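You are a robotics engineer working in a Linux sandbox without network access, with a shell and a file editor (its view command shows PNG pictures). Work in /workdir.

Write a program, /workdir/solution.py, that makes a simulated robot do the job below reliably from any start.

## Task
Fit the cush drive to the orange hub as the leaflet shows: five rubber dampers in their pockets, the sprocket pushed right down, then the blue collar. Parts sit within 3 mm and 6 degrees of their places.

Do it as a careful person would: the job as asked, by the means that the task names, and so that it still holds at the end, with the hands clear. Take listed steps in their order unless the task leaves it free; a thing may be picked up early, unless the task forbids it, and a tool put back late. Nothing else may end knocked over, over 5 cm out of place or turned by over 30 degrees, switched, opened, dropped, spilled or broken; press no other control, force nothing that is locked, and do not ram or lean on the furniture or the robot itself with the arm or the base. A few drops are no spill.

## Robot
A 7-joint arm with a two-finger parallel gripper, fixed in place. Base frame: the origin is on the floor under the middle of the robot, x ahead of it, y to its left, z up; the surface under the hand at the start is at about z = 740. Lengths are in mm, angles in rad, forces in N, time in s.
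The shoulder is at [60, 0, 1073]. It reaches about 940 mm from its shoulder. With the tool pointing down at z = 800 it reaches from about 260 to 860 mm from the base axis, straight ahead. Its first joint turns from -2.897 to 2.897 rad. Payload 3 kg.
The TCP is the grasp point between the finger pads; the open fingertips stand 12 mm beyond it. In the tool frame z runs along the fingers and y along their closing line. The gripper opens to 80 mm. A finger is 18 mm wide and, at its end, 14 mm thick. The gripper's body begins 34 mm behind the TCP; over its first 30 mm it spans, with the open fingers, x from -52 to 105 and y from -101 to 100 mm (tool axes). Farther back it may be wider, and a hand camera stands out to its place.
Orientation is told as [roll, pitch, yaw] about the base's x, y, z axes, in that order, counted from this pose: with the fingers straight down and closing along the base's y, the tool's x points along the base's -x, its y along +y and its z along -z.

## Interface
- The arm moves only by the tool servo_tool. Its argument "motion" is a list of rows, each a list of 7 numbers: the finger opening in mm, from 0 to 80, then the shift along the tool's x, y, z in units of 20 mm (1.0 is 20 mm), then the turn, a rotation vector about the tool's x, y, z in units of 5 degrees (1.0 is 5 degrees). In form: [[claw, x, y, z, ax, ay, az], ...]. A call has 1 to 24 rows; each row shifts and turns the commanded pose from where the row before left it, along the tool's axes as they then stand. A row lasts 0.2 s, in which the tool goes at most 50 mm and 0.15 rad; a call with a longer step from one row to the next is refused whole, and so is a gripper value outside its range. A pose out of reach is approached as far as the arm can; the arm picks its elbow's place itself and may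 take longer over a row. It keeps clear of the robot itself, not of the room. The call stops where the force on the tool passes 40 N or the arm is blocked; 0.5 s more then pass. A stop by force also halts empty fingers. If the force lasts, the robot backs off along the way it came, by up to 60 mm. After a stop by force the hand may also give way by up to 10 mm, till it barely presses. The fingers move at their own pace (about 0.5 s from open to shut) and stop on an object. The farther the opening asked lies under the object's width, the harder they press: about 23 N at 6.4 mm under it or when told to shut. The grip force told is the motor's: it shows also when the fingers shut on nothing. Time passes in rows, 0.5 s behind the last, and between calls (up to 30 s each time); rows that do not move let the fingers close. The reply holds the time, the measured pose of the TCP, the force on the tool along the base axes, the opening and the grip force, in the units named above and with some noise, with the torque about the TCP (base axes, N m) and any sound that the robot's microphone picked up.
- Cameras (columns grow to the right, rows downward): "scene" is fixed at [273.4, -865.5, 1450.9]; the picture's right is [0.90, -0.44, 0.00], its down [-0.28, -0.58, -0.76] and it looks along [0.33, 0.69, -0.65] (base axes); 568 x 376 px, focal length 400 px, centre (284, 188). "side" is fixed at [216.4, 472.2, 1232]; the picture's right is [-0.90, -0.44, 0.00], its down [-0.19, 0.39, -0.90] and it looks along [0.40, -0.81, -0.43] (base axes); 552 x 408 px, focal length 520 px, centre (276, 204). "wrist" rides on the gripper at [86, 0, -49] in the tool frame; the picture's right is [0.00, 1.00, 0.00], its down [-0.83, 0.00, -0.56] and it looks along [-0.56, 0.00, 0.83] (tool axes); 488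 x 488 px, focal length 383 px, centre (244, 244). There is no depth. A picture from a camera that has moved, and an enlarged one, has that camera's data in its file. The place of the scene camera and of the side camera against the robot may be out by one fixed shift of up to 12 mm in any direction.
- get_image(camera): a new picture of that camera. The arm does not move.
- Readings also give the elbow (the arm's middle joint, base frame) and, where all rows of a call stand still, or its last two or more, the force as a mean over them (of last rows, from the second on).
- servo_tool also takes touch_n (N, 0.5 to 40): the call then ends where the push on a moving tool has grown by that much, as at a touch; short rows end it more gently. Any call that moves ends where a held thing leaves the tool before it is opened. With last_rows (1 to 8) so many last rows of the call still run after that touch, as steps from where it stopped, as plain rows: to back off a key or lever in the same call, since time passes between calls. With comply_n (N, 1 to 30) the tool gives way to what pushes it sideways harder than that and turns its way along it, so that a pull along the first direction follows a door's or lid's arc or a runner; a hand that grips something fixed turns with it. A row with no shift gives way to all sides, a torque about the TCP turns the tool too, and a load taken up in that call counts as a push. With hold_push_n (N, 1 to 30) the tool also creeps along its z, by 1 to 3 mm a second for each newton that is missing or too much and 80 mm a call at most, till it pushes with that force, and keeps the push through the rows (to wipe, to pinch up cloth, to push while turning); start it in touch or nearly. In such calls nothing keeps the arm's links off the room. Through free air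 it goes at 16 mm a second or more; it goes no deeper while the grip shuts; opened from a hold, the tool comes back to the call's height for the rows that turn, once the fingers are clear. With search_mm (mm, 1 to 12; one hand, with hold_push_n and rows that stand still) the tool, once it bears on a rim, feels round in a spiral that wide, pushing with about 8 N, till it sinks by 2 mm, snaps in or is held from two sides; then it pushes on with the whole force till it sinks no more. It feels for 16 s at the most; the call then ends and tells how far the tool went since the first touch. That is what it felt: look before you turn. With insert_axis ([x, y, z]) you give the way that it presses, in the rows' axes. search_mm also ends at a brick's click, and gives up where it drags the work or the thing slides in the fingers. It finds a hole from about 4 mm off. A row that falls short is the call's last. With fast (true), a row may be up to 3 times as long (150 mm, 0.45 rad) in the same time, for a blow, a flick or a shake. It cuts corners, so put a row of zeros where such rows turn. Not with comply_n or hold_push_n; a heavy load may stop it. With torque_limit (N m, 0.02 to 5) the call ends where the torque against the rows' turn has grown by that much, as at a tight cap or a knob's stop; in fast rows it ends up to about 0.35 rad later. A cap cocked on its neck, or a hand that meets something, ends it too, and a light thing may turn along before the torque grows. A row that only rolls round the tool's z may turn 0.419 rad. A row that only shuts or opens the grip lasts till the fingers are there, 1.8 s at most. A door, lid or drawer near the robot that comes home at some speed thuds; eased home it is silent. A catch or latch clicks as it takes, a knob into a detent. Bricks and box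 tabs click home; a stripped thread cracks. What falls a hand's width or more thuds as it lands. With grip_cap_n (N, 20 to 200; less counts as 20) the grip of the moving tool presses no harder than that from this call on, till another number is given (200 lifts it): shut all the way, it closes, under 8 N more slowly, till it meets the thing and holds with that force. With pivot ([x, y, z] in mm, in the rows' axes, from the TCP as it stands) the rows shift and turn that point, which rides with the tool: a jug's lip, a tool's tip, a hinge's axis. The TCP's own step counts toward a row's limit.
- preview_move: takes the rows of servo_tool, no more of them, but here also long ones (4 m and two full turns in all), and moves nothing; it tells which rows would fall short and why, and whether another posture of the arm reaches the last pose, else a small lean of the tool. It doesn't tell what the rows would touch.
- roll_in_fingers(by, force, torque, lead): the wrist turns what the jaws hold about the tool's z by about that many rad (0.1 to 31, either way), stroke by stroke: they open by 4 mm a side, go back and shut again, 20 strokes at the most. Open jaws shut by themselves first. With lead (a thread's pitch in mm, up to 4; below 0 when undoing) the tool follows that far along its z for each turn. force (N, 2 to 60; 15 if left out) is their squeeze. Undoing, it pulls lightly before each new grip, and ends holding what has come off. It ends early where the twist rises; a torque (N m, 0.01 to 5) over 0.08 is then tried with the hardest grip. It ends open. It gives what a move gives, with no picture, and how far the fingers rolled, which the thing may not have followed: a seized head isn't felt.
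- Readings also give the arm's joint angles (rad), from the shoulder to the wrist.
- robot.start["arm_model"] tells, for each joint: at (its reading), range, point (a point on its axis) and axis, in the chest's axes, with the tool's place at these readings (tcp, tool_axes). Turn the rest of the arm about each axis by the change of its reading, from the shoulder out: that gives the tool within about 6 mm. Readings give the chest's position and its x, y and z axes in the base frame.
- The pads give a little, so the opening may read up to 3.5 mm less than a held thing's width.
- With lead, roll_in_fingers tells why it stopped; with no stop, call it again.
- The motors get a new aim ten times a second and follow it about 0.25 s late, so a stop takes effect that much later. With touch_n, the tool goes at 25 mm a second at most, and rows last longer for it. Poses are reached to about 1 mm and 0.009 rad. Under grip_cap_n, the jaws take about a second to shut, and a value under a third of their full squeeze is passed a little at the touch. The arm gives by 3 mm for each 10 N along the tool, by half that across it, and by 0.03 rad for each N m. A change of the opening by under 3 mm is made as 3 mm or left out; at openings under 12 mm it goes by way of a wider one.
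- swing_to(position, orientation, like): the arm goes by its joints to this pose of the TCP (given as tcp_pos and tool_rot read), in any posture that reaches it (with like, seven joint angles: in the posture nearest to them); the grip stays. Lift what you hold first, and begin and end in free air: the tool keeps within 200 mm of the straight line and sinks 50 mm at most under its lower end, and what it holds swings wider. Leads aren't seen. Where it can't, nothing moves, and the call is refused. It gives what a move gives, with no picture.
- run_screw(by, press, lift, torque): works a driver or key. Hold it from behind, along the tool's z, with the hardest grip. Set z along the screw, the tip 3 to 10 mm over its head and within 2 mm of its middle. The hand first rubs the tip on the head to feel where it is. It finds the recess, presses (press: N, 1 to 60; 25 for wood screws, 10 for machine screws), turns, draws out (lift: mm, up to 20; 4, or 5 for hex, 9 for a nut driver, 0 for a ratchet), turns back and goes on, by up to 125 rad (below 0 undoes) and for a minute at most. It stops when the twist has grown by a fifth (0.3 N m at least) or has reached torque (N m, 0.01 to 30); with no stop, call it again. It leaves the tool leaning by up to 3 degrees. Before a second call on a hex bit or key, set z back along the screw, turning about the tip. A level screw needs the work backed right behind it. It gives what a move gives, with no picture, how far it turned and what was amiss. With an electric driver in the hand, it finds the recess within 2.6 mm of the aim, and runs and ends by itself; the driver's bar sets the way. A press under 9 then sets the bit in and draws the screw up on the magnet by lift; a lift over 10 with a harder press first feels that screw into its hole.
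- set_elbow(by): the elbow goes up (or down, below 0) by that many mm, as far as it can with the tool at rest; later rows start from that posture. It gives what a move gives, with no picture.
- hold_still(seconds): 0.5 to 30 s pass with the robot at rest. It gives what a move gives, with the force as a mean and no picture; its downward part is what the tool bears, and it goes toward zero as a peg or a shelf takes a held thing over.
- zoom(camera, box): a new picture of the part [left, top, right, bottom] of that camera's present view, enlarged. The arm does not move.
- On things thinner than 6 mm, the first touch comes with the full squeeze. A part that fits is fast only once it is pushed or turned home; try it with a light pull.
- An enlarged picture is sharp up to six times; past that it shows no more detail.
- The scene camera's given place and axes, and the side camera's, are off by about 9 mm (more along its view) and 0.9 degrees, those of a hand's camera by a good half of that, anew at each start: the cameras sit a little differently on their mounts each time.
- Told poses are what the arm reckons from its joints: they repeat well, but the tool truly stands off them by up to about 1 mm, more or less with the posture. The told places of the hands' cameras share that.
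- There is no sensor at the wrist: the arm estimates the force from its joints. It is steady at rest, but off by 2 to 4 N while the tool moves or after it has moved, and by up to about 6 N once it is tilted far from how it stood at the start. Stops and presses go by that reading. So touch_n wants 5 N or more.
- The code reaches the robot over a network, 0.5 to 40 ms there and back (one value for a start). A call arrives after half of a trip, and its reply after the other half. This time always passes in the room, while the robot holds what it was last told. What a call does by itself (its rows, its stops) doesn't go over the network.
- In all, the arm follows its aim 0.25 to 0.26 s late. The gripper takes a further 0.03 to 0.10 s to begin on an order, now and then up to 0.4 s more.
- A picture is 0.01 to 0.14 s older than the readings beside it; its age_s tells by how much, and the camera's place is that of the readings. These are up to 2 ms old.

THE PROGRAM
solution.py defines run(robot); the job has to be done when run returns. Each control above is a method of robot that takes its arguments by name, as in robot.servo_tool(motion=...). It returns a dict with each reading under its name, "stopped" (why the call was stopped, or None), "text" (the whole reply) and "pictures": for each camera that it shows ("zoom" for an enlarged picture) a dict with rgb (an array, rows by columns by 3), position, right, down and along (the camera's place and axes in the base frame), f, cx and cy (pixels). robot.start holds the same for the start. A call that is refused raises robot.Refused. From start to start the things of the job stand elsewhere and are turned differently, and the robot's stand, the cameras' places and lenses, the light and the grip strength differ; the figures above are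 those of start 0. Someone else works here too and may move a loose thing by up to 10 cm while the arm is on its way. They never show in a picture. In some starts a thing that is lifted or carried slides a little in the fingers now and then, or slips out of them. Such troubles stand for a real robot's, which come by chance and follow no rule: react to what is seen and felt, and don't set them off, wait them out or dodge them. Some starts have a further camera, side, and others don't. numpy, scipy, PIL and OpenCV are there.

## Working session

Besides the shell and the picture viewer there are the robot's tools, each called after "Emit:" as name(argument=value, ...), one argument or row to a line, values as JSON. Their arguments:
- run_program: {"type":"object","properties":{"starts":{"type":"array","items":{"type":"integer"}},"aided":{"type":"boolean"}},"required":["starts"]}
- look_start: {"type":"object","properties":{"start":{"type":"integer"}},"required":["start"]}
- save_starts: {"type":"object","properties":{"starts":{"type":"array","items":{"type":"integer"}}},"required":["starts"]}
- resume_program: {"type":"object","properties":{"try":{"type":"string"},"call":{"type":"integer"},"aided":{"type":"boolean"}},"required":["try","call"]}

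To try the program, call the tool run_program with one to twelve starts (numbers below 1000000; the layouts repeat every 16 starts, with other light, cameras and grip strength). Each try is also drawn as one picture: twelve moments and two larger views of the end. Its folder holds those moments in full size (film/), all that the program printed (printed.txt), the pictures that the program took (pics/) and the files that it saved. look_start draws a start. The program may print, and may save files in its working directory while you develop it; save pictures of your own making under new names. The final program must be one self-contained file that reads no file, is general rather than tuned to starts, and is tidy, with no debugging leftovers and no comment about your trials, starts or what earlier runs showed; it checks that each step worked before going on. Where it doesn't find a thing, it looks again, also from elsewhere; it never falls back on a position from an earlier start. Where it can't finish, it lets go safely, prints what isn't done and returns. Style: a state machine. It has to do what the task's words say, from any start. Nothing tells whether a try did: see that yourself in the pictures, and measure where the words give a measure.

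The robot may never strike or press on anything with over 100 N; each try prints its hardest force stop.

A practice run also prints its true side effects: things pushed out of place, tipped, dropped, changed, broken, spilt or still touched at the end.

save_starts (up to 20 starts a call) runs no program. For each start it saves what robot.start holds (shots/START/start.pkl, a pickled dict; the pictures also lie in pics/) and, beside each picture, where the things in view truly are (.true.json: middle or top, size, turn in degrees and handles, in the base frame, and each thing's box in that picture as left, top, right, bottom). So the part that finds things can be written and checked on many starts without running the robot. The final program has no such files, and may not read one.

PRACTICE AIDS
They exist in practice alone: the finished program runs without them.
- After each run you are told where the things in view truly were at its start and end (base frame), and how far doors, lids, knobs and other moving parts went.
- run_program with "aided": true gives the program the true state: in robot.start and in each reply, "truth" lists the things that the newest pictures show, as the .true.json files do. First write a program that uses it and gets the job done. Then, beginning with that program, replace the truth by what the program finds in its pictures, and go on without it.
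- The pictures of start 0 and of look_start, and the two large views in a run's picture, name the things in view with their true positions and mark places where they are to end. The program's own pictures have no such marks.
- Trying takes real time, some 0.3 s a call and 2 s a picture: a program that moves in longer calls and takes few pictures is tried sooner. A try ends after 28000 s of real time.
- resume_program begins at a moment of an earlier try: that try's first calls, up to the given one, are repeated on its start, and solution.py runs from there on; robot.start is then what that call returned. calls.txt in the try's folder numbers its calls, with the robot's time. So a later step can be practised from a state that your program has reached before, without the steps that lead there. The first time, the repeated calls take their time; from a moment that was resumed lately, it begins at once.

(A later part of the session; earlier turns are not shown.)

Emit:
run_program(
  starts=[1,2,3,4],
  aided=true,
)

```text
start 1: the program ran to its end; ended at 451 s after 318 calls; force stops 1, the hardest at 40 N; side effects: none; picture: runs/011_start1/film.png
truly, at the start (base frame, mm): rubber damper middle [465.0, 305.0, 754.0], turned -150.0 degrees; rubber damper middle [658.0, 268.0, 754.0], turned 1.0 degrees; rubber damper middle [556.0, 402.0, 754.0], turned 123.0 degrees; rubber damper middle [797.0, 445.0, 754.0], turned 39.0 degrees; rubber damper middle [761.0, 226.0, 754.0], turned 59.0 degrees; sprocket flange middle [448.0, 59.0, 768.0], turned 137.0 degrees; axle collar middle [657.0, -237.0, 749.0], turned -155.0 degrees
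truly, at the end (base frame, mm): rubber damper middle [576.0, 194.0, 818.0], turned 108.0 degrees; rubber damper middle [575.0, 106.0, 818.0], turned -108.0 degrees; rubber damper middle [627.0, 177.0, 818.0], turned 36.0 degrees; rubber damper middle [544.0, 150.0, 818.0], turned 180.0 degrees; rubber damper middle [627.0, 123.0, 818.0], turned -37.0 degrees; sprocket flange middle [590.0, 150.0, 837.0], turned 126.0 degrees; axle collar middle [657.0, -237.0, 749.0], turned -155.0 degrees; leaflet middle [922.0, 96.0, 873.0], turned -91.0 degrees
 y137.0 t0 d [-0.1  0.3  0.2  0.  -0.1 -0.1]
[carry] #203 t299 j3=-0.83 j6=0.58 j7=-0.20 o49.8
   held sup0.96 vis0.78 [590.1 150.2 930.3] y-0.1 t0.3 | true [590.0, 150.0, 931.0] y126.0 t0 d [ 0.1  0.  -0.  -0.   0.   0. ]
   hub refit sup0.00 vis0.00 [0. 0. 0. 0. 0. 0.]
   seat [589.9 150.  808.4] y-0.0 t0.0
[insert] #205 t301 j3=-0.82 j6=1.08 j7=0.05 o49.8
      #208 t308 24rows {'touch_n': 15} -> [590.6, 150.2, 879.2] F[-0.8, 0.4, -4.4] o49.8 g27  
      #209 t310 5rows {'touch_n': 15} -> [591.0, 150.1, 864.4] F[-1.0, 0.5, -3.9] o49.8 g27  
[press] #211 t312 j3=-0.75 j6=0.95 j7=-0.05 o61.8
      #214 t316 8rows {'touch_n': 7} -> [590.2, 149.4, 877.0] F[-1.4, 0.1, 1.1] o26.8 g0 stopped in row 8: the force on the tool changed by as much as was aske 
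      #215 t319 12rows {'hold_push_n': 30} -> [590.5, 149.7, 876.9] F[-9.7, -0.7, 30.4] o27.2 g2  
      #216 t320 3rows {} -> [590.6, 149.9, 876.9] F[-0.7, 1.9, 0.2] o26.8 g0 stopped in row 2: the force on the tool passed its limit at 40 N (the  
[back_off] #216 t320 j3=-0.77 j6=0.68 j7=-0.06 o26.8
[search] #217 t321 j3=-0.85 j6=0.77 j7=0.03 o26.8
   hub [589.9 150.  823.7] y-0.0 t0.0 mount [ 0.2  4.7 -3.2  2.5  0.6  3.4] leaflet [825.9  94.  739.7] y-0.1 t0.0
      collar [ 657.8 -238.2  747.8] y0.0 t0.0 from 539
[search] #238 t348 j3=-1.64 j6=2.03 j7=0.28 o80.0
   hub [589.9 150.  823.7] y-0.0 t0.0 mount [ 0.2  4.7 -3.2  2.5  0.6  3.4] leaflet [825.9  94.  739.7] y-0.1 t0.0
      collar [ 657.6 -238.   747.8] y-0.0 t0.0 from 538
[search] #258 t375 j3=-1.55 j6=2.07 j7=0.30 o80.0
   hub [589.9 150.  823.7] y-0.0 t0.0 mount [ 0.2  4.7 -3.2  2.5  0.6  3.4] leaflet [825.9  94.  739.7] y-0.1 t0.0
      collar [ 658.2 -237.9  747.8] y0.0 t0.0 from 539
[search] #278 t402 j3=-1.58 j6=2.07 j7=0.29 o80.0
   hub [589.9 150.  823.7] y-0.0 t0.0 mount [ 0.2  4.7 -3.2  2.5  0.6  3.4] leaflet [825.9  94.  739.7] y-0.1 t0.0
      collar [ 657.6 -238.1  747.9] y0.0 t0.0 from 539
[search] #298 t427 j3=-1.55 j6=2.09 j7=0.30 o80.0
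   hub [589.9 150.  823.7] y-0.0 t0.0 mount [ 0.2  4.7 -3.2  2.5  0.6  3.4] leaflet [825.9  94.  739.7] y-0.1 t0.0
      collar [ 657.8 -238.4  747.8] y0.0 t0.0 from 540
[search] #318 t451 j3=-1.54 j6=2.09 j7=0.30 o80.0
   hub [589.9 150.  823.7] y-0.0 t0.0 mount [ 0.2  4.7 -3.2  2.5  0.6  3.4] leaflet [825.9  94.  739.7] y-0.1 t0.0
      collar [ 657.8 -238.4  747.8] y0.0 t0.0 from 540
[give_up] #318 t451 j3=-1.54 j6=2.09 j7=0.30 o80.0
Not fitted: 1 x sprocket, 1 x collar
calls 318 real 185 sim 450.6

start 2: the program ran to its end; ended at 294 s after 192 calls; force stops 0; side effects: none; picture: runs/011_start2/film.png
truly, at the start (base frame, mm): rubber damper middle [364.0, 442.0, 754.0], turned -32.0 degrees; rubber damper middle [475.0, 518.0, 754.0], turned -117.0 degrees; rubber damper middle [246.0, 549.0, 754.0], turned 81.0 degrees; rubber damper middle [384.0, 642.0, 754.0], turned 59.0 degrees; rubber damper middle [491.0, 650.0, 754.0], turned -167.0 degrees; sprocket flange middle [648.0, 234.0, 768.0], turned 35.0 degrees; axle collar middle [816.0, 128.0, 749.0], turned 97.0 degrees
truly, at the end (base frame, mm): rubber damper middle [604.0, 424.0, 818.0], turned 9.0 degrees; rubber damper middle [566.0, 462.0, 818.0], turned 81.0 degrees; rubber damper middle [526.0, 385.0, 818.0], turned -135.0 degrees; rubber damper middle [517.0, 438.0, 818.0], turned 153.0 degrees; rubber damper middle [580.0, 376.0, 818.0], turned -63.0 degrees; sprocket flange middle [559.0, 417.0, 837.0], turned 27.0 degrees; axle collar middle [816.0, 128.0, 749.0], turned 97.0 degrees; leaflet middle [802.0, 654.0, 873.0], turned -59.0 degrees
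.2] F[0.2, -0.3, 0.0] o14.1 g0 stopped in row 8: the force on the tool changed by as much as was aske 
      #155 t240 12rows {'hold_push_n': 20} -> [568.6, 468.4, 845.4] F[-5.4, -5.7, 20.0] o14.1 g0  
[inspect] #157 t242 j3=0.45 j6=1.24 j7=-3.58 o79.4
   plan sprocket [649.3 231.1 766. ] y52.9 t0.1 w 50 direct True r633 yaw3.06 lean5 eff0.0 cpu0.9
[approach] #158 t242 j3=0.45 j6=1.24 j7=-3.58 o79.4
   plan sprocket [648.1 233.5 768. ] y52.6 t0.1 | true [648.0, 234.0, 768.0] y35.0 t0 w 50 direct True r633 yaw3.05 lean5 eff0.0 cpu0.9
[grasp] #160 t246 j3=0.24 j6=0.88 j7=-2.96 o61.6
      #163 t251 9rows {'touch_n': 8} -> [649.2, 233.5, 795.8] F[1.4, -0.2, 0.2] o61.6 g0  
[approach] #166 t254 j3=0.24 j6=0.87 j7=-2.95 o61.9
   plan sprocket [608.8 165.6 767.5] y49.8 t0.0 | true [609.0, 167.0, 768.0] y32.0 t0 w 50 direct True r573 yaw3.09 lean5 eff0.0 cpu0.8
[approach] #168 t255 j3=0.24 j6=0.87 j7=-2.95 o61.9
   plan sprocket [608.7 165.3 766.6] y49.8 t0.1 | true [609.0, 167.0, 768.0] y32.0 t0 w 50 direct True r573 yaw3.09 lean5 eff0.0 cpu0.7
[grasp] #170 t257 j3=0.24 j6=0.77 j7=-3.00 o61.9
      #173 t262 9rows {'touch_n': 8} -> [609.0, 165.4, 794.1] F[0.1, 0.6, -0.2] o61.9 g0  
   held sup0.96 vis0.84 [608.7 164.6 806.9] y49.8 t0.1 | true [609.0, 166.0, 808.0] y32.0 t0 d [ 0.5 -0.3 -0.1  0.   0.  -0. ]
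[carry] #176 t265 j3=0.21 j6=0.70 j7=-3.00 o49.8
   held sup0.96 vis0.84 [560.6 416.6 931.5] y45.1 t0.2 | true [560.0, 417.0, 933.0] y27.0 t0 d [ 0. -0. -0.  0.  0.  0.]
   hub refit sup0.00 vis0.00 [0. 0. 0. 0. 0. 0.]
   seat [559.5 416.7 807.8] y44.9 t0.0
[insert] #178 t268 j3=0.38 j6=1.06 j7=-2.52 o49.8
      #181 t275 24rows {'touch_n': 15} -> [559.3, 416.5, 877.3] F[-4.0, -3.2, -3.1] o49.8 g40  
      #182 t276 5rows {'touch_n': 15} -> [559.2, 416.5, 863.0] F[-5.8, -2.9, -1.9] o49.8 g40  
[press] #184 t279 j3=0.34 j6=0.91 j7=-2.50 o61.6
      #187 t283 7rows {'touch_n': 7} -> [559.4, 416.7, 877.7] F[0.6, -1.2, 0.9] o26.6 g0 stopped in row 7: the force on the tool changed by as much as was aske 
      #188 t286 12rows {'hold_push_n': 30} -> [559.4, 416.9, 877.6] F[-10.4, -8.9, 31.2] o27.0 g2  
      #189 t289 12rows {'hold_push_n': 30} -> [559.4, 416.9, 877.6] F[-10.1, -8.2, 29.3] o27.0 g2  
      #190 t292 12rows {'hold_push_n': 30} -> [559.4, 416.9, 877.6] F[-10.4, -8.7, 30.9] o27.0 g2  
[take_out] #192 t294 j3=0.37 j6=0.96 j7=-2.49 o80.2
[give_up] #192 t294 j3=0.37 j6=0.96 j7=-2.49 o80.2
Not fitted: 1 x sprocket, 1 x collar
calls 192 real 130 sim 294.3

start 3: the program ran to its end; ended at 250 s after 160 calls; force stops 0; side effects: cush damper is still touched; picture: runs/011_start3/film.png
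truly, at the start (base frame, mm): rubber damper middle [497.0, -75.0, 754.0], turned 108.0 degrees; rubber damper middle [717.0, -144.0, 754.0], turned -165.0 degrees; rubber damper middle [519.0, 44.0, 754.0], turned 125.0 degrees; rubber damper middle [618.0, 95.0, 754.0], turned 14.0 degrees; rubber damper middle [710.0, 5.0, 754.0], turned 167.0 degrees; sprocket flange middle [440.0, -264.0, 768.0], turned -119.0 degrees; axle collar middle [662.0, -335.0, 749.0], turned -118.0 degrees
truly, at the end (base frame, mm): rubber damper middle [497.0, -75.0, 754.0], turned 108.0 degrees; rubber damper middle [717.0, -144.0, 754.0], turned -165.0 degrees; rubber damper middle [519.0, 44.0, 754.0], turned 125.0 degrees; rubber damper middle [576.0, -243.0, 818.0], turned -108.0 degrees; rubber damper middle [628.0, -227.0, 918.0], turned -36.0 degrees; sprocket flange middle [440.0, -264.0, 768.0], turned -119.0 degrees; axle collar middle [662.0, -335.0, 749.0], turned -118.0 degrees; leaflet middle [926.0, -142.0, 873.0], turned -74.0 degrees
 vis0.74 [ 627.8 -225.9  917.6] y-36.3 t0.4 | true [628.0, -227.0, 918.0] y-36.0 t0 d [-0.1 -0.1  0.1 -0.1 -0.3 -0.2]
   seat [ 627.5 -226.6  804.3] y-36.1 t0.0
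[set_aside] #123 t194 j3=0.31 j6=0.96 j7=-2.80 o66.6
   held sup1.00 vis0.85 [ 516.8 -434.5  784.2] y122.4 t0.3 | true [516.0, -435.0, 785.0] y123.0 t0 d [ 0.1 -0.   0.  -0.1  0.2 -0.1]
      #128 t204 4rows {'touch_n': 6} -> [512.0, -426.0, 769.1] F[-0.7, -0.7, 0.6] o66.6 g31  
   plan damper [ 516.8 -433.9  754.3] y122.1 t0.0 w 70.4 direct True r622 yaw-0.25 lean5 eff0.4 cpu0.3
[approach] #130 t206 j3=-0.41 j6=0.53 j7=-0.00 o79.5
   plan damper [ 516.7 -433.4  753.3] y122.0 t0.0 | true [516.0, -434.0, 754.0] y122.0 t0 w 70.4 direct True r621 yaw-0.26 lean5 eff0.4 cpu0.5
[grasp] #132 t207 j3=-0.43 j6=0.55 j7=0.01 o79.5
      #135 t211 9rows {'touch_n': 8} -> [512.3, -426.1, 768.5] F[-0.8, -1.0, 0.7] o79.5 g0  
   held sup1.00 vis0.84 [ 517.2 -434.1  793.6] y122.0 t0.3 | true [517.0, -434.0, 794.0] y122.0 t0 d [-0.4  0.2 -0.4 -0.2 -0.2  0.1]
[carry] #138 t214 j3=-0.39 j6=0.52 j7=-0.01 o66.6
   held sup0.64 vis0.72 [ 626.8 -226.7  918.9] y-36.2 t0.2 | true [627.0, -227.0, 919.0] y-36.0 t0 d [-0.1 -0.1  0.1  0.1 -0.2 -0.1]
   seat [ 627.5 -226.6  804.3] y-36.1 t0.0
[set_aside] #141 t221 j3=0.32 j6=0.95 j7=-2.82 o66.6
   held sup1.00 vis0.84 [ 517.4 -434.4  784.2] y122.1 t0.2 | true [517.0, -435.0, 785.0] y122.0 t0 d [ 0.  -0.   0.   0.1 -0.   0.1]
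      #147 t233 4rows {'touch_n': 6} -> [512.0, -426.5, 768.4] F[-0.1, -1.1, 0.0] o66.6 g31  
   plan damper [ 516.8 -433.9  754.3] y122.1 t0.0 w 70.4 direct True r622 yaw-0.25 lean5 eff0.4 cpu0.2
[approach] #149 t235 j3=-0.29 j6=0.51 j7=0.09 o79.5
   plan damper [ 516.5 -433.8  753.8] y122.1 t0.0 | true [516.0, -434.0, 754.0] y122.0 t0 w 70.4 direct True r621 yaw-0.25 lean5 eff0.4 cpu0.4
[grasp] #151 t236 j3=-0.31 j6=0.54 j7=0.10 o79.5
      #154 t240 9rows {'touch_n': 8} -> [512.4, -426.7, 768.5] F[-0.5, 1.0, 2.9] o79.5 g0  
   held sup1.00 vis0.84 [ 516.  -433.8  794.2] y122.1 t0.4 | true [516.0, -434.0, 795.0] y122.0 t0 d [-0.5  0.2  0.1 -0.2 -0.3 -0. ]
[carry] #157 t243 j3=-0.28 j6=0.49 j7=0.07 o66.6
   held sup0.65 vis0.73 [ 628.2 -226.3  918.1] y-35.9 t0.4 | true [628.0, -227.0, 918.0] y-36.0 t0 d [-0.1 -0.1  0.1  0.1 -0.2 -0. ]
   seat [ 627.5 -226.6  804.3] y-36.1 t0.0
[set_aside] #160 t250 j3=0.46 j6=0.96 j7=-2.77 o66.6
[give_up] #160 t250 j3=0.46 j6=0.96 j7=-2.77 o66.6
Not fitted: 4 x damper, 1 x sprocket, 1 x collar
calls 160 real 118 sim 250.3

start 4: the program ran to its end; ended at 443 s after 315 calls; force stops 0; side effects: none; picture: runs/011_start4/film.png
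truly, at the start (base frame, mm): rubber damper middle [461.0, -99.0, 754.0], turned 88.0 degrees; rubber damper middle [692.0, -189.0, 754.0], turned 179.0 degrees; rubber damper middle [441.0, 34.0, 754.0], turned -45.0 degrees; rubber damper middle [541.0, 16.0, 754.0], turned 1.0 degrees; rubber damper middle [639.0, 36.0, 754.0], turned 103.0 degrees; sprocket flange middle [592.0, -389.0, 768.0], turned 113.0 degrees; axle collar middle [545.0, -550.0, 749.0], turned 95.0 degrees
truly, at the end (base frame, mm): rubber damper middle [575.0, -157.0, 818.0], turned 108.0 degrees; rubber damper middle [628.0, -173.0, 818.0], turned 36.0 degrees; rubber damper middle [575.0, -244.0, 818.0], turned -108.0 degrees; rubber damper middle [544.0, -200.0, 818.0], turned 180.0 degrees; rubber damper middle [627.0, -227.0, 818.0], turned -36.0 degrees; sprocket flange middle [590.0, -201.0, 837.0], turned 126.0 degrees; axle collar middle [545.0, -550.0, 749.0], turned 95.0 degrees
.4] y0.0 t0.0 | true [545.0, -550.0, 749.0] y95.0 t0 w 32 direct True r733 yaw-1.51 lean-0 eff0.0 cpu0.5
[approach] #293 t429 j3=-0.46 j6=0.94 j7=1.28 o51.8
   plan collar [ 545.  -549.3  749.6] y0.0 t0.0 | true [545.0, -550.0, 749.0] y95.0 t0 w 32 direct True r733 yaw-1.51 lean-0 eff0.0 cpu0.5
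[approach] #295 t430 j3=-0.46 j6=0.95 j7=1.28 o51.8
   plan collar [ 545.  -549.4  749.5] y0.0 t0.0 | true [545.0, -550.0, 749.0] y95.0 t0 w 32 direct True r733 yaw-1.51 lean-0 eff0.0 cpu0.5
[approach] #297 t432 j3=-0.46 j6=0.95 j7=1.28 o51.8
   plan collar [ 544.7 -549.6  749.5] y0.0 t0.0 | true [545.0, -550.0, 749.0] y95.0 t0 w 32 direct True r733 yaw-1.51 lean-0 eff0.0 cpu0.4
[approach] #299 t433 j3=-0.46 j6=0.95 j7=1.28 o51.8
   plan collar [ 544.8 -549.6  749.5] y0.0 t0.0 | true [545.0, -550.0, 749.0] y95.0 t0 w 32 direct True r733 yaw-1.51 lean-0 eff0.0 cpu0.5
[approach] #301 t434 j3=-0.46 j6=0.95 j7=1.28 o51.8
   plan collar [ 544.8 -549.6  749.5] y0.0 t0.0 | true [545.0, -550.0, 749.0] y95.0 t0 w 32 direct True r733 yaw-1.51 lean-0 eff0.0 cpu0.3
[approach] #303 t435 j3=-0.46 j6=0.95 j7=1.28 o51.8
   plan collar [ 544.8 -549.6  749.5] y0.0 t0.0 | true [545.0, -550.0, 749.0] y95.0 t0 w 32 direct True r733 yaw-1.51 lean-0 eff0.0 cpu0.4
[approach] #305 t436 j3=-0.46 j6=0.95 j7=1.28 o51.8
   plan collar [ 544.9 -549.7  749.6] y0.0 t0.0 | true [545.0, -550.0, 749.0] y95.0 t0 w 32 direct True r733 yaw-1.51 lean-0 eff0.0 cpu0.4
[approach] #307 t438 j3=-0.46 j6=0.95 j7=1.28 o51.8
   plan collar [ 544.9 -549.5  749.4] y0.0 t0.0 | true [545.0, -550.0, 749.0] y95.0 t0 w 32 direct True r733 yaw-1.51 lean-0 eff0.0 cpu0.4
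[approach] #309 t439 j3=-0.46 j6=0.94 j7=1.28 o51.8
   plan collar [ 544.9 -549.4  749.4] y0.0 t0.0 | true [545.0, -550.0, 749.0] y95.0 t0 w 32 direct True r733 yaw-1.51 lean-0 eff0.0 cpu0.5
[approach] #311 t440 j3=-0.46 j6=0.94 j7=1.28 o51.8
   plan collar [ 544.9 -549.4  749.5] y0.0 t0.0 | true [545.0, -550.0, 749.0] y95.0 t0 w 32 direct True r733 yaw-1.51 lean-0 eff0.0 cpu0.5
[approach] #313 t441 j3=-0.46 j6=0.94 j7=1.28 o51.8
   plan collar [ 544.8 -549.3  749.4] y0.0 t0.0 | true [545.0, -550.0, 749.0] y95.0 t0 w 32 direct True r733 yaw-1.51 lean-0 eff0.0 cpu0.5
[approach] #315 t443 j3=-0.46 j6=0.95 j7=1.28 o51.8
   plan collar [ 544.8 -549.3  749.4] y0.0 t0.0 | true [545.0, -550.0, 749.0] y95.0 t0 w 32 direct True r733 yaw-1.51 lean-0 eff0.0 cpu0.0
[give_up] #315 t443 j3=-0.46 j6=0.95 j7=1.28 o51.8
Not fitted: 1 x collar
calls 315 real 210 sim 442.6
```

```bash
cd /workdir; ls; wc -l src/*.py; cat build.py; cat src/a_shapes.py
```

```text
build.py
my
pics
runs
shots
solution.py
src
start0
  382 src/a_shapes.py
  336 src/b_vision.py
  173 src/c_arm.py
  173 src/d_bench.py
  298 src/e_job.py
   79 src/z_dev.py
 1441 total
import sys,glob
parts=sorted(glob.glob('/workdir/src/[a-e]_*.py'))
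text=''.join(('\n\n' if 'b_vision' in p else '')+open(p).read() for p in parts)
open('/workdir/my/lib.py','w').write(text)
if 'final' not in sys.argv:
    text+=open('/workdir/src/z_dev.py').read()
    for extra in sys.argv[1:]: text+=open(extra).read()
open('/workdir/solution.py','w').write(text)
compile(text,'solution.py','exec'); print(len(text.splitlines()),'lines')
"""Fits the cush drive to its hub: five dampers, the sprocket, then the collar.

The parts are found by fitting their known shapes to the hand camera's pictures.
Lengths are in mm, angles in rad, forces in N; a pose is a 4 x 4 matrix.
"""
import itertools
from collections import Counter
from dataclasses import dataclass
from functools import cached_property, lru_cache

import cv2
import numpy as np
from numpy.linalg import inv, norm
from scipy.ndimage import map_coordinates
from scipy.spatial import ConvexHull
from scipy.spatial.transform import Rotation

# ------------------------------------------------------------------ geometry

TURN = 2 * np.pi
SECTOR = TURN / 5
UP = np.array([0.0, 0.0, 1.0])
FINGERS_DOWN = np.diag([-1.0, 1.0, -1.0, 1.0])


def pose(xyz=(0, 0, 0), yaw=0.0, pitch=0.0, roll=0.0):
    result = np.eye(4)
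    result[:3, :3] = Rotation.from_euler("xyz", [roll, pitch, yaw]).as_matrix()
    result[:3, 3] = xyz
    return result


def placed(frame, points):
    return np.asarray(points, float) @ frame[:3, :3].T + frame[:3, 3]


def shifted(frame, by):
    result = frame.copy()
    result[:3, 3] += by
    return result


def raised(frame, height):
    return shifted(frame, height * UP)


def nudged(frame, twist, about=(0, 0, 0)):
    """The frame shifted by twist[:3] and turned by twist[3:] about a point of its own."""
    result = frame.copy()
    result[:3, :3] = cv2.Rodrigues(np.array(twist[3:], float))[0] @ frame[:3, :3]
    result[:3, 3] += placed(frame, about) - placed(result, about) + twist[:3]
    return result


def twist_between(start, end):
    turn = Rotation.from_matrix(end[:3, :3] @ start[:3, :3].T).as_rotvec()
    return np.r_[end[:3, 3] - start[:3, 3], turn]


def wrapped(angle):
    return (angle + np.pi) % TURN - np.pi


def heading(vector):
    return np.arctan2(vector[1], vector[0])


def tilt_of(frame):
    return np.arccos(np.clip(frame[2, 2], -1, 1))


def unit(vectors):
    return vectors / (norm(vectors, axis=-1, keepdims=True) + 1e-12)


def circle(radius, z=0.0, angles=24, centre=(0, 0)):
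    """Points on a level circle, at the given angles or at that many even steps."""
    if np.isscalar(angles):
        angles = np.arange(angles) * TURN / angles
    return np.stack([centre[0] + radius * np.cos(angles), centre[1] + radius * np.sin(angles),
                     np.full(len(angles), float(z))], 1)


class Solid:
    """A convex body."""

    def __init__(self, corners):
        self.corners = np.array(corners, float)
        self.low, self.high = self.corners.min(0), self.corners.max(0)

    @cached_property
    def planes(self):
        return np.unique(ConvexHull(self.corners).equations.round(5), axis=0)

    def distance(self, points, limit):
        """A lower bound of the distance to the nearest of the points, capped at limit."""
        near = points[((points > self.low - limit) & (points < self.high + limit)).all(1)]
        if not len(near):
            return limit
        return min(limit, (near @ self.planes[:, :3].T + self.planes[:, 3]).max(1).min())

    def skin(self, spacing):
        """Points all over the surface, about that far apart."""
        points = []
        for triangle in self.corners[ConvexHull(self.corners).simplices]:
            count = int(norm(triangle - np.roll(triangle, 1, 0), axis=1).max() / spacing) + 1
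            weights = [(i, j, count - i - j) for i in range(count + 1) for j in range(count + 1 - i)]
            points.append(np.array(weights) @ triangle / count)
        points = np.vstack([self.corners] + points)
        return points[np.unique(np.round(points / spacing), axis=0, return_index=True)[1]]


def block(xs, ys, zs):
    return Solid(list(itertools.product(xs, ys, zs)))


def drum(radius, low, high, centre=(0, 0), sides=24):
    return Solid(np.vstack([circle(radius, z, sides, centre) for z in (low, high)]))


def prism(profile, ys):
    return Solid([(x, y, z) for x, z in profile for y in ys])


# -------------------------------------------------------------------- shapes

# Colour weights that grow from the inside of an edge to its outside; EITHER takes any contrast.
BRIGHTER = np.array([0.5, 0.35, 0.15])
REDDER = np.array([0.7, 0.0, -0.7])
GOLDER = np.array([0.2, 0.6, -0.8])
EITHER = np.zeros(3)


class Edges:
    """Points on a shape's edges, with the way out across each edge and its colour cue."""

    def __init__(self, points, outward, tangents, cue):
        self.points, self.outward, self.tangents = points, outward, tangents
        self.cues = np.broadcast_to(cue, points.shape)

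    @classmethod
    def level(cls, points, outward, cue):
        outward = np.broadcast_to(outward, points.shape)
        return cls(points, outward, np.cross(UP, outward), cue)

    @classmethod
    def ring(cls, radius, z, angles, cue, centre=(0, 0)):
        return cls.level(circle(radius, z, angles, centre), circle(1, 0, angles), cue)

    @classmethod
    def joined(cls, pieces):
        return cls(*(np.vstack([getattr(piece, name) for piece in pieces])
                     for name in ("points", "outward", "tangents", "cues")))

    def only(self, keep):
        return Edges(self.points[keep], self.outward[keep], self.tangents[keep], self.cues[keep])

    def turned(self, yaw):
        frame = pose(yaw=yaw)
        return Edges(*(placed(frame, a) for a in (self.points, self.outward, self.tangents)), self.cues)


def outline(view, frame, solids, cue):
    """The edges along which these solids stand out from their background."""
    eye = placed(inv(frame), view.eye)
    pieces = []
    for solid in solids:
        pixels = view.project(placed(frame, solid.corners))
        order = cv2.convexHull(pixels.astype(np.float32), returnPoints=False)[:, 0]
        closed = np.r_[order, order[0]]
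        run = np.r_[0, np.cumsum(norm(np.diff(pixels[closed], axis=0), axis=1))]
        marks = (np.arange(70) + 0.5) * run[-1] / 70
        side = np.searchsorted(run, marks) - 1
        tangents = np.diff(solid.corners[closed], axis=0)[side]
        share = (marks - run[side]) / np.diff(run)[side]
        points = solid.corners[closed[side]] + share[:, None] * tangents
        outward = unit(np.cross(tangents, points - eye))
        outward *= np.sign(((points - solid.corners.mean(0)) * outward).sum(1))[:, None]
        others = [(frame, other) for other in solids if other is not solid]
        free = view.outside(others, placed(frame, points), 2)
        pieces.append(Edges(points, outward, unit(tangents), cue).only(free))
    return Edges.joined(pieces)


@dataclass(frozen=True)
class Grip:
    """Where the pads' middle goes on a part and the line they close along; fits: good for fitting it."""
    point: tuple
    axis: tuple
    width: float
    opening: float
    fits: bool


@dataclass(frozen=True)
class Fitting:
    """How a part goes in. Heights are over its seat; the push is made with the fingertips."""
    mouth: float
    release: float
    touch: float
    push_point: tuple
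    push_opening: float
    push_force: float
    tolerance: float


class Hub:
    """Origin: the middle of the top face; x runs along a rib."""
    middle = (0, 0, 0)
    height = 84.0
    pocket_depth = 20.0
    axle_height = 66.0
    axle = Solid(np.vstack([drum(10, 0, 61).corners, circle(7, axle_height)]))
    body = [drum(71.5, -25, 0), drum(79.5, -26, -21), drum(62, -72, -26)]

    def __init__(self):
        pocket = [Edges.ring(65.25, 0, np.linspace(-0.5, 0.5, 12), EITHER),
                  Edges.level(np.linspace((26.5, -12, 0), (26.5, 12, 0), 6), (1, 0, 0), EITHER)]
        for side in (-1, 1):
            rib = np.linspace((36, -3.08 * side, 0), (62, -3.08 * side, 0), 7)
            pocket.append(Edges.level(rib, (0, 1, 0), EITHER).turned(side * SECTOR / 2))
        self.pockets = Edges.joined([Edges.joined(pocket).turned((k + 0.5) * SECTOR) for k in range(5)])
        self.seam = Edges.ring(67.42, 0, 120, REDDER)
        self.flange = Edges.ring(79.0, -25.3, 120, -REDDER)

    def edges(self, view, frame):
        eye = placed(inv(frame), view.eye)
        facing = (unit(eye - self.flange.points) * self.flange.outward).sum(1) > 0.15
        edges = Edges.joined([self.pockets, self.seam, self.flange.only(facing)])
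        return edges.only(view.outside([(frame, self.axle)], placed(frame, edges.points), 4))


class Damper:
    """Origin: the middle of the underside; x points to the round outer face."""
    name, colour = "damper", "dark"
    middle = (0, 0, 14)
    height = 28.0
    cell = 1.5
    yaws = np.arange(36) * TURN / 36
    seat_radius = 46.0
    count, lean, softness = 5, 0.175, 0.62
    grips = (Grip((8.5, 0, 26), (0, 1, 0), 70.4, 80, True), Grip((0, 0, 19), (1, 0, 0), 38, 56, False))
    fitting = Fitting(24, 15.5, 8, (4, 0, 28), 14, 20, 1.6)

    def __init__(self):
        lobe = np.vstack([self.section(z, inset)
                          for z, inset in ((0, 1.2), (3, 0), (26, 0), (28, 1.2))])
        self.solids = [Solid(lobe), Solid(lobe * (1, -1, 1)), block((-16, 16), (-5.8, 5.8), (0, 3))]
        self.coloured, self.uncoloured = self.solids, []

    def section(self, z, inset):
        inner, outer, rib, slot = 27 + inset, 64.9 - inset, 3.54 + inset, 4.52 + inset
        half = SECTOR / 2
        arc = np.linspace(half - np.arcsin(rib / outer), np.arcsin(slot / outer), 6)
        flat = [(inner, slot, z), (inner, (inner * np.sin(half) - rib) / np.cos(half), z)]
        return np.vstack([flat, circle(outer, z, arc)]) - (self.seat_radius, 0, 0)

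    def edges(self, view, frame):
        edges = outline(view, frame, self.solids, BRIGHTER)
        return edges.only(np.abs(edges.points[:, 1]) > 4.4)

    def seats(self, hub):
        seat = pose((self.seat_radius, 0, -Hub.pocket_depth))
        return [hub @ pose(yaw=(k + 0.5) * SECTOR) @ seat for k in range(5)]


class Sprocket:
    """Origin: on the axis, level with the vanes' lower ends; x points to a bolt."""
    name, colour = "sprocket", "gold"
    middle = (0, 0, 34)
    height = 56.0
    cell = 1.5
    yaws = np.arange(18) * SECTOR / 18
    seat_level = -15.3
    count, lean, softness = 1, 0.0, 0.0
    grips = tuple(Grip((0, 0, 52.5), tuple(axis), 50, 62, True) for axis in circle(1, 0, 20)[:10])
    fitting = Fitting(80, 20, 15, (0, 0, 56), 27, 30, 1.8)

    def __init__(self):
        bolts, holes = circle(47, 0, 5), circle(57, 0, (np.arange(10) + 0.5) * TURN / 10)
        self.boss = drum(25, 29, 56)
        self.heads = [drum(5.5, 36, 41, bolt, 8) for bolt in bolts]
        self.solids = [drum(74, 24, 35), drum(62, 0, 24), self.boss] + self.heads
        self.coloured = [drum(70.5, 30, 34)]
        self.uncoloured = [self.boss, drum(36, 33.9, 34)]
        self.uncoloured += [drum(8.4, 34, 35, bolt) for bolt in bolts]
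        self.uncoloured += [drum(5, 33.9, 34, hole) for hole in holes]
        self.top = Edges.joined([Edges.ring(10.25, 56, 24, BRIGHTER), Edges.ring(15.93, 56, 40, -BRIGHTER),
                                 Edges.ring(21.4, 56, 50, BRIGHTER)])
        self.face = Edges.joined([Edges.ring(8.6, 35.2, 16, GOLDER, bolt) for bolt in bolts]
                                 + [Edges.ring(5, 34.75, 12, EITHER, hole) for hole in holes])

    def edges(self, view, frame):
        standing = [(frame, solid) for solid in [self.boss] + self.heads]
        seen = view.outside(standing, placed(frame, self.face.points), 2)
        return Edges.joined([self.top, self.face.only(seen)])

    def seats(self, hub):
        return [hub @ pose((0, 0, self.seat_level), k * SECTOR) for k in range(5)]


class Collar:
    """Origin: the middle of the lower end."""
    name, colour = "collar", "blue"
    middle = (0, 0, 9)
    height = 18.0
    cell = 1.0
    yaws = (0.0,)
    seat_level = Sprocket.seat_level + Sprocket.height
    count, lean, softness = 1, 0.0, 0.0
    grips = tuple(Grip((0, 0, 13), tuple(axis), 32, 52, True) for axis in circle(1, 0, 24)[:12])
    fitting = Fitting(30, 16, 10, (0, 0, 18), 24, 20, 1.8)

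    def __init__(self):
        rings = ((15.3, 0), (16, 0.7), (16, 17.3), (15.3, 18))
        self.solids = [Solid(np.vstack([circle(radius, z, 32) for radius, z in rings]))]
        self.coloured, self.uncoloured = self.solids, []

    def edges(self, view, frame):
        return outline(view, frame, self.solids, REDDER)

    def seats(self, hub):
        return [hub @ pose((0, 0, self.seat_level), k * TURN / 12) for k in range(12)]


HUB, DAMPER, SPROCKET, COLLAR = Hub(), Damper(), Sprocket(), Collar()

# The jig's plate has its origin on the bench under the hub, the leaflet at the middle of its foot.
PLATE = [block((-81, 81), (-81, 81), (0, 12))] + [
    drum(7, 12, 19, corner, 8) for corner in itertools.product((-69, 69), repeat=2)]
LEAFLET = prism([(-8, 0), (141, 274), (200, 0)], (-220, 220))

PAD_MIDDLE = (0, 0, 3)
FINGERTIP = 12.0
HAND = [block((-20, 20), (-101, 101), (-110, -34)),
        block((-53, -28), (-16, 16), (-82, -44)),
        prism([(73, -62), (95, -49), (111, -70), (91, -84)], (-16, 16)),
        prism([(22, -87), (22, -100), (82, -78), (80, -68)], (-7, 7))]
WRIST = drum(90, -300, -110, sides=12)
HAND_SKIN = np.vstack([solid.skin(7) for solid in HAND] + [WRIST.skin(20)])
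CAMERA_MOUNT = pose((86, 0, -49), pitch=-0.5975) @ pose(yaw=np.pi / 2)


def fingers(opening):
    tip = prism([(-9, -6), (9, -6), (9, 10), (7, 12), (-7, 12), (-9, 10)], (0, 14)).corners
    shank = np.vstack([block((-10, 10), (8, 14.5), (-6,)).corners,
                       block((-11.5, 11.5), (11, 26), (-34, -22)).corners])
    return [Solid((corners + (0, opening / 2, 0)) * (1, side, 1))
            for corners in (tip, shank) for side in (-1, 1)]


@lru_cache(maxsize=None)
def hand_skin(opening):
    return np.vstack([HAND_SKIN] + [solid.skin(4) for solid in fingers(opening)])


@lru_cache(maxsize=None)
def part_skin(shape):
    return np.vstack([solid.skin(6) for solid in shape.solids])


def hand_pose(point, yaw, lean=0.0):
    """The tool with the pads' middle at the point, leaning by lean toward its camera's side."""
    frame = pose(point, yaw, -lean) @ FINGERS_DOWN
    return shifted(frame, -frame[:3, :3] @ PAD_MIDDLE)


@dataclass(eq=False)
class Part:
    shape: object
    frame: np.ndarray
    seen_from: float = 0.0

    @property
    def middle(self):
        return placed(self.frame, self.shape.middle)

    @property
    def bodies(self):
        return [(self.frame, solid) for solid in self.shape.solids]
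```

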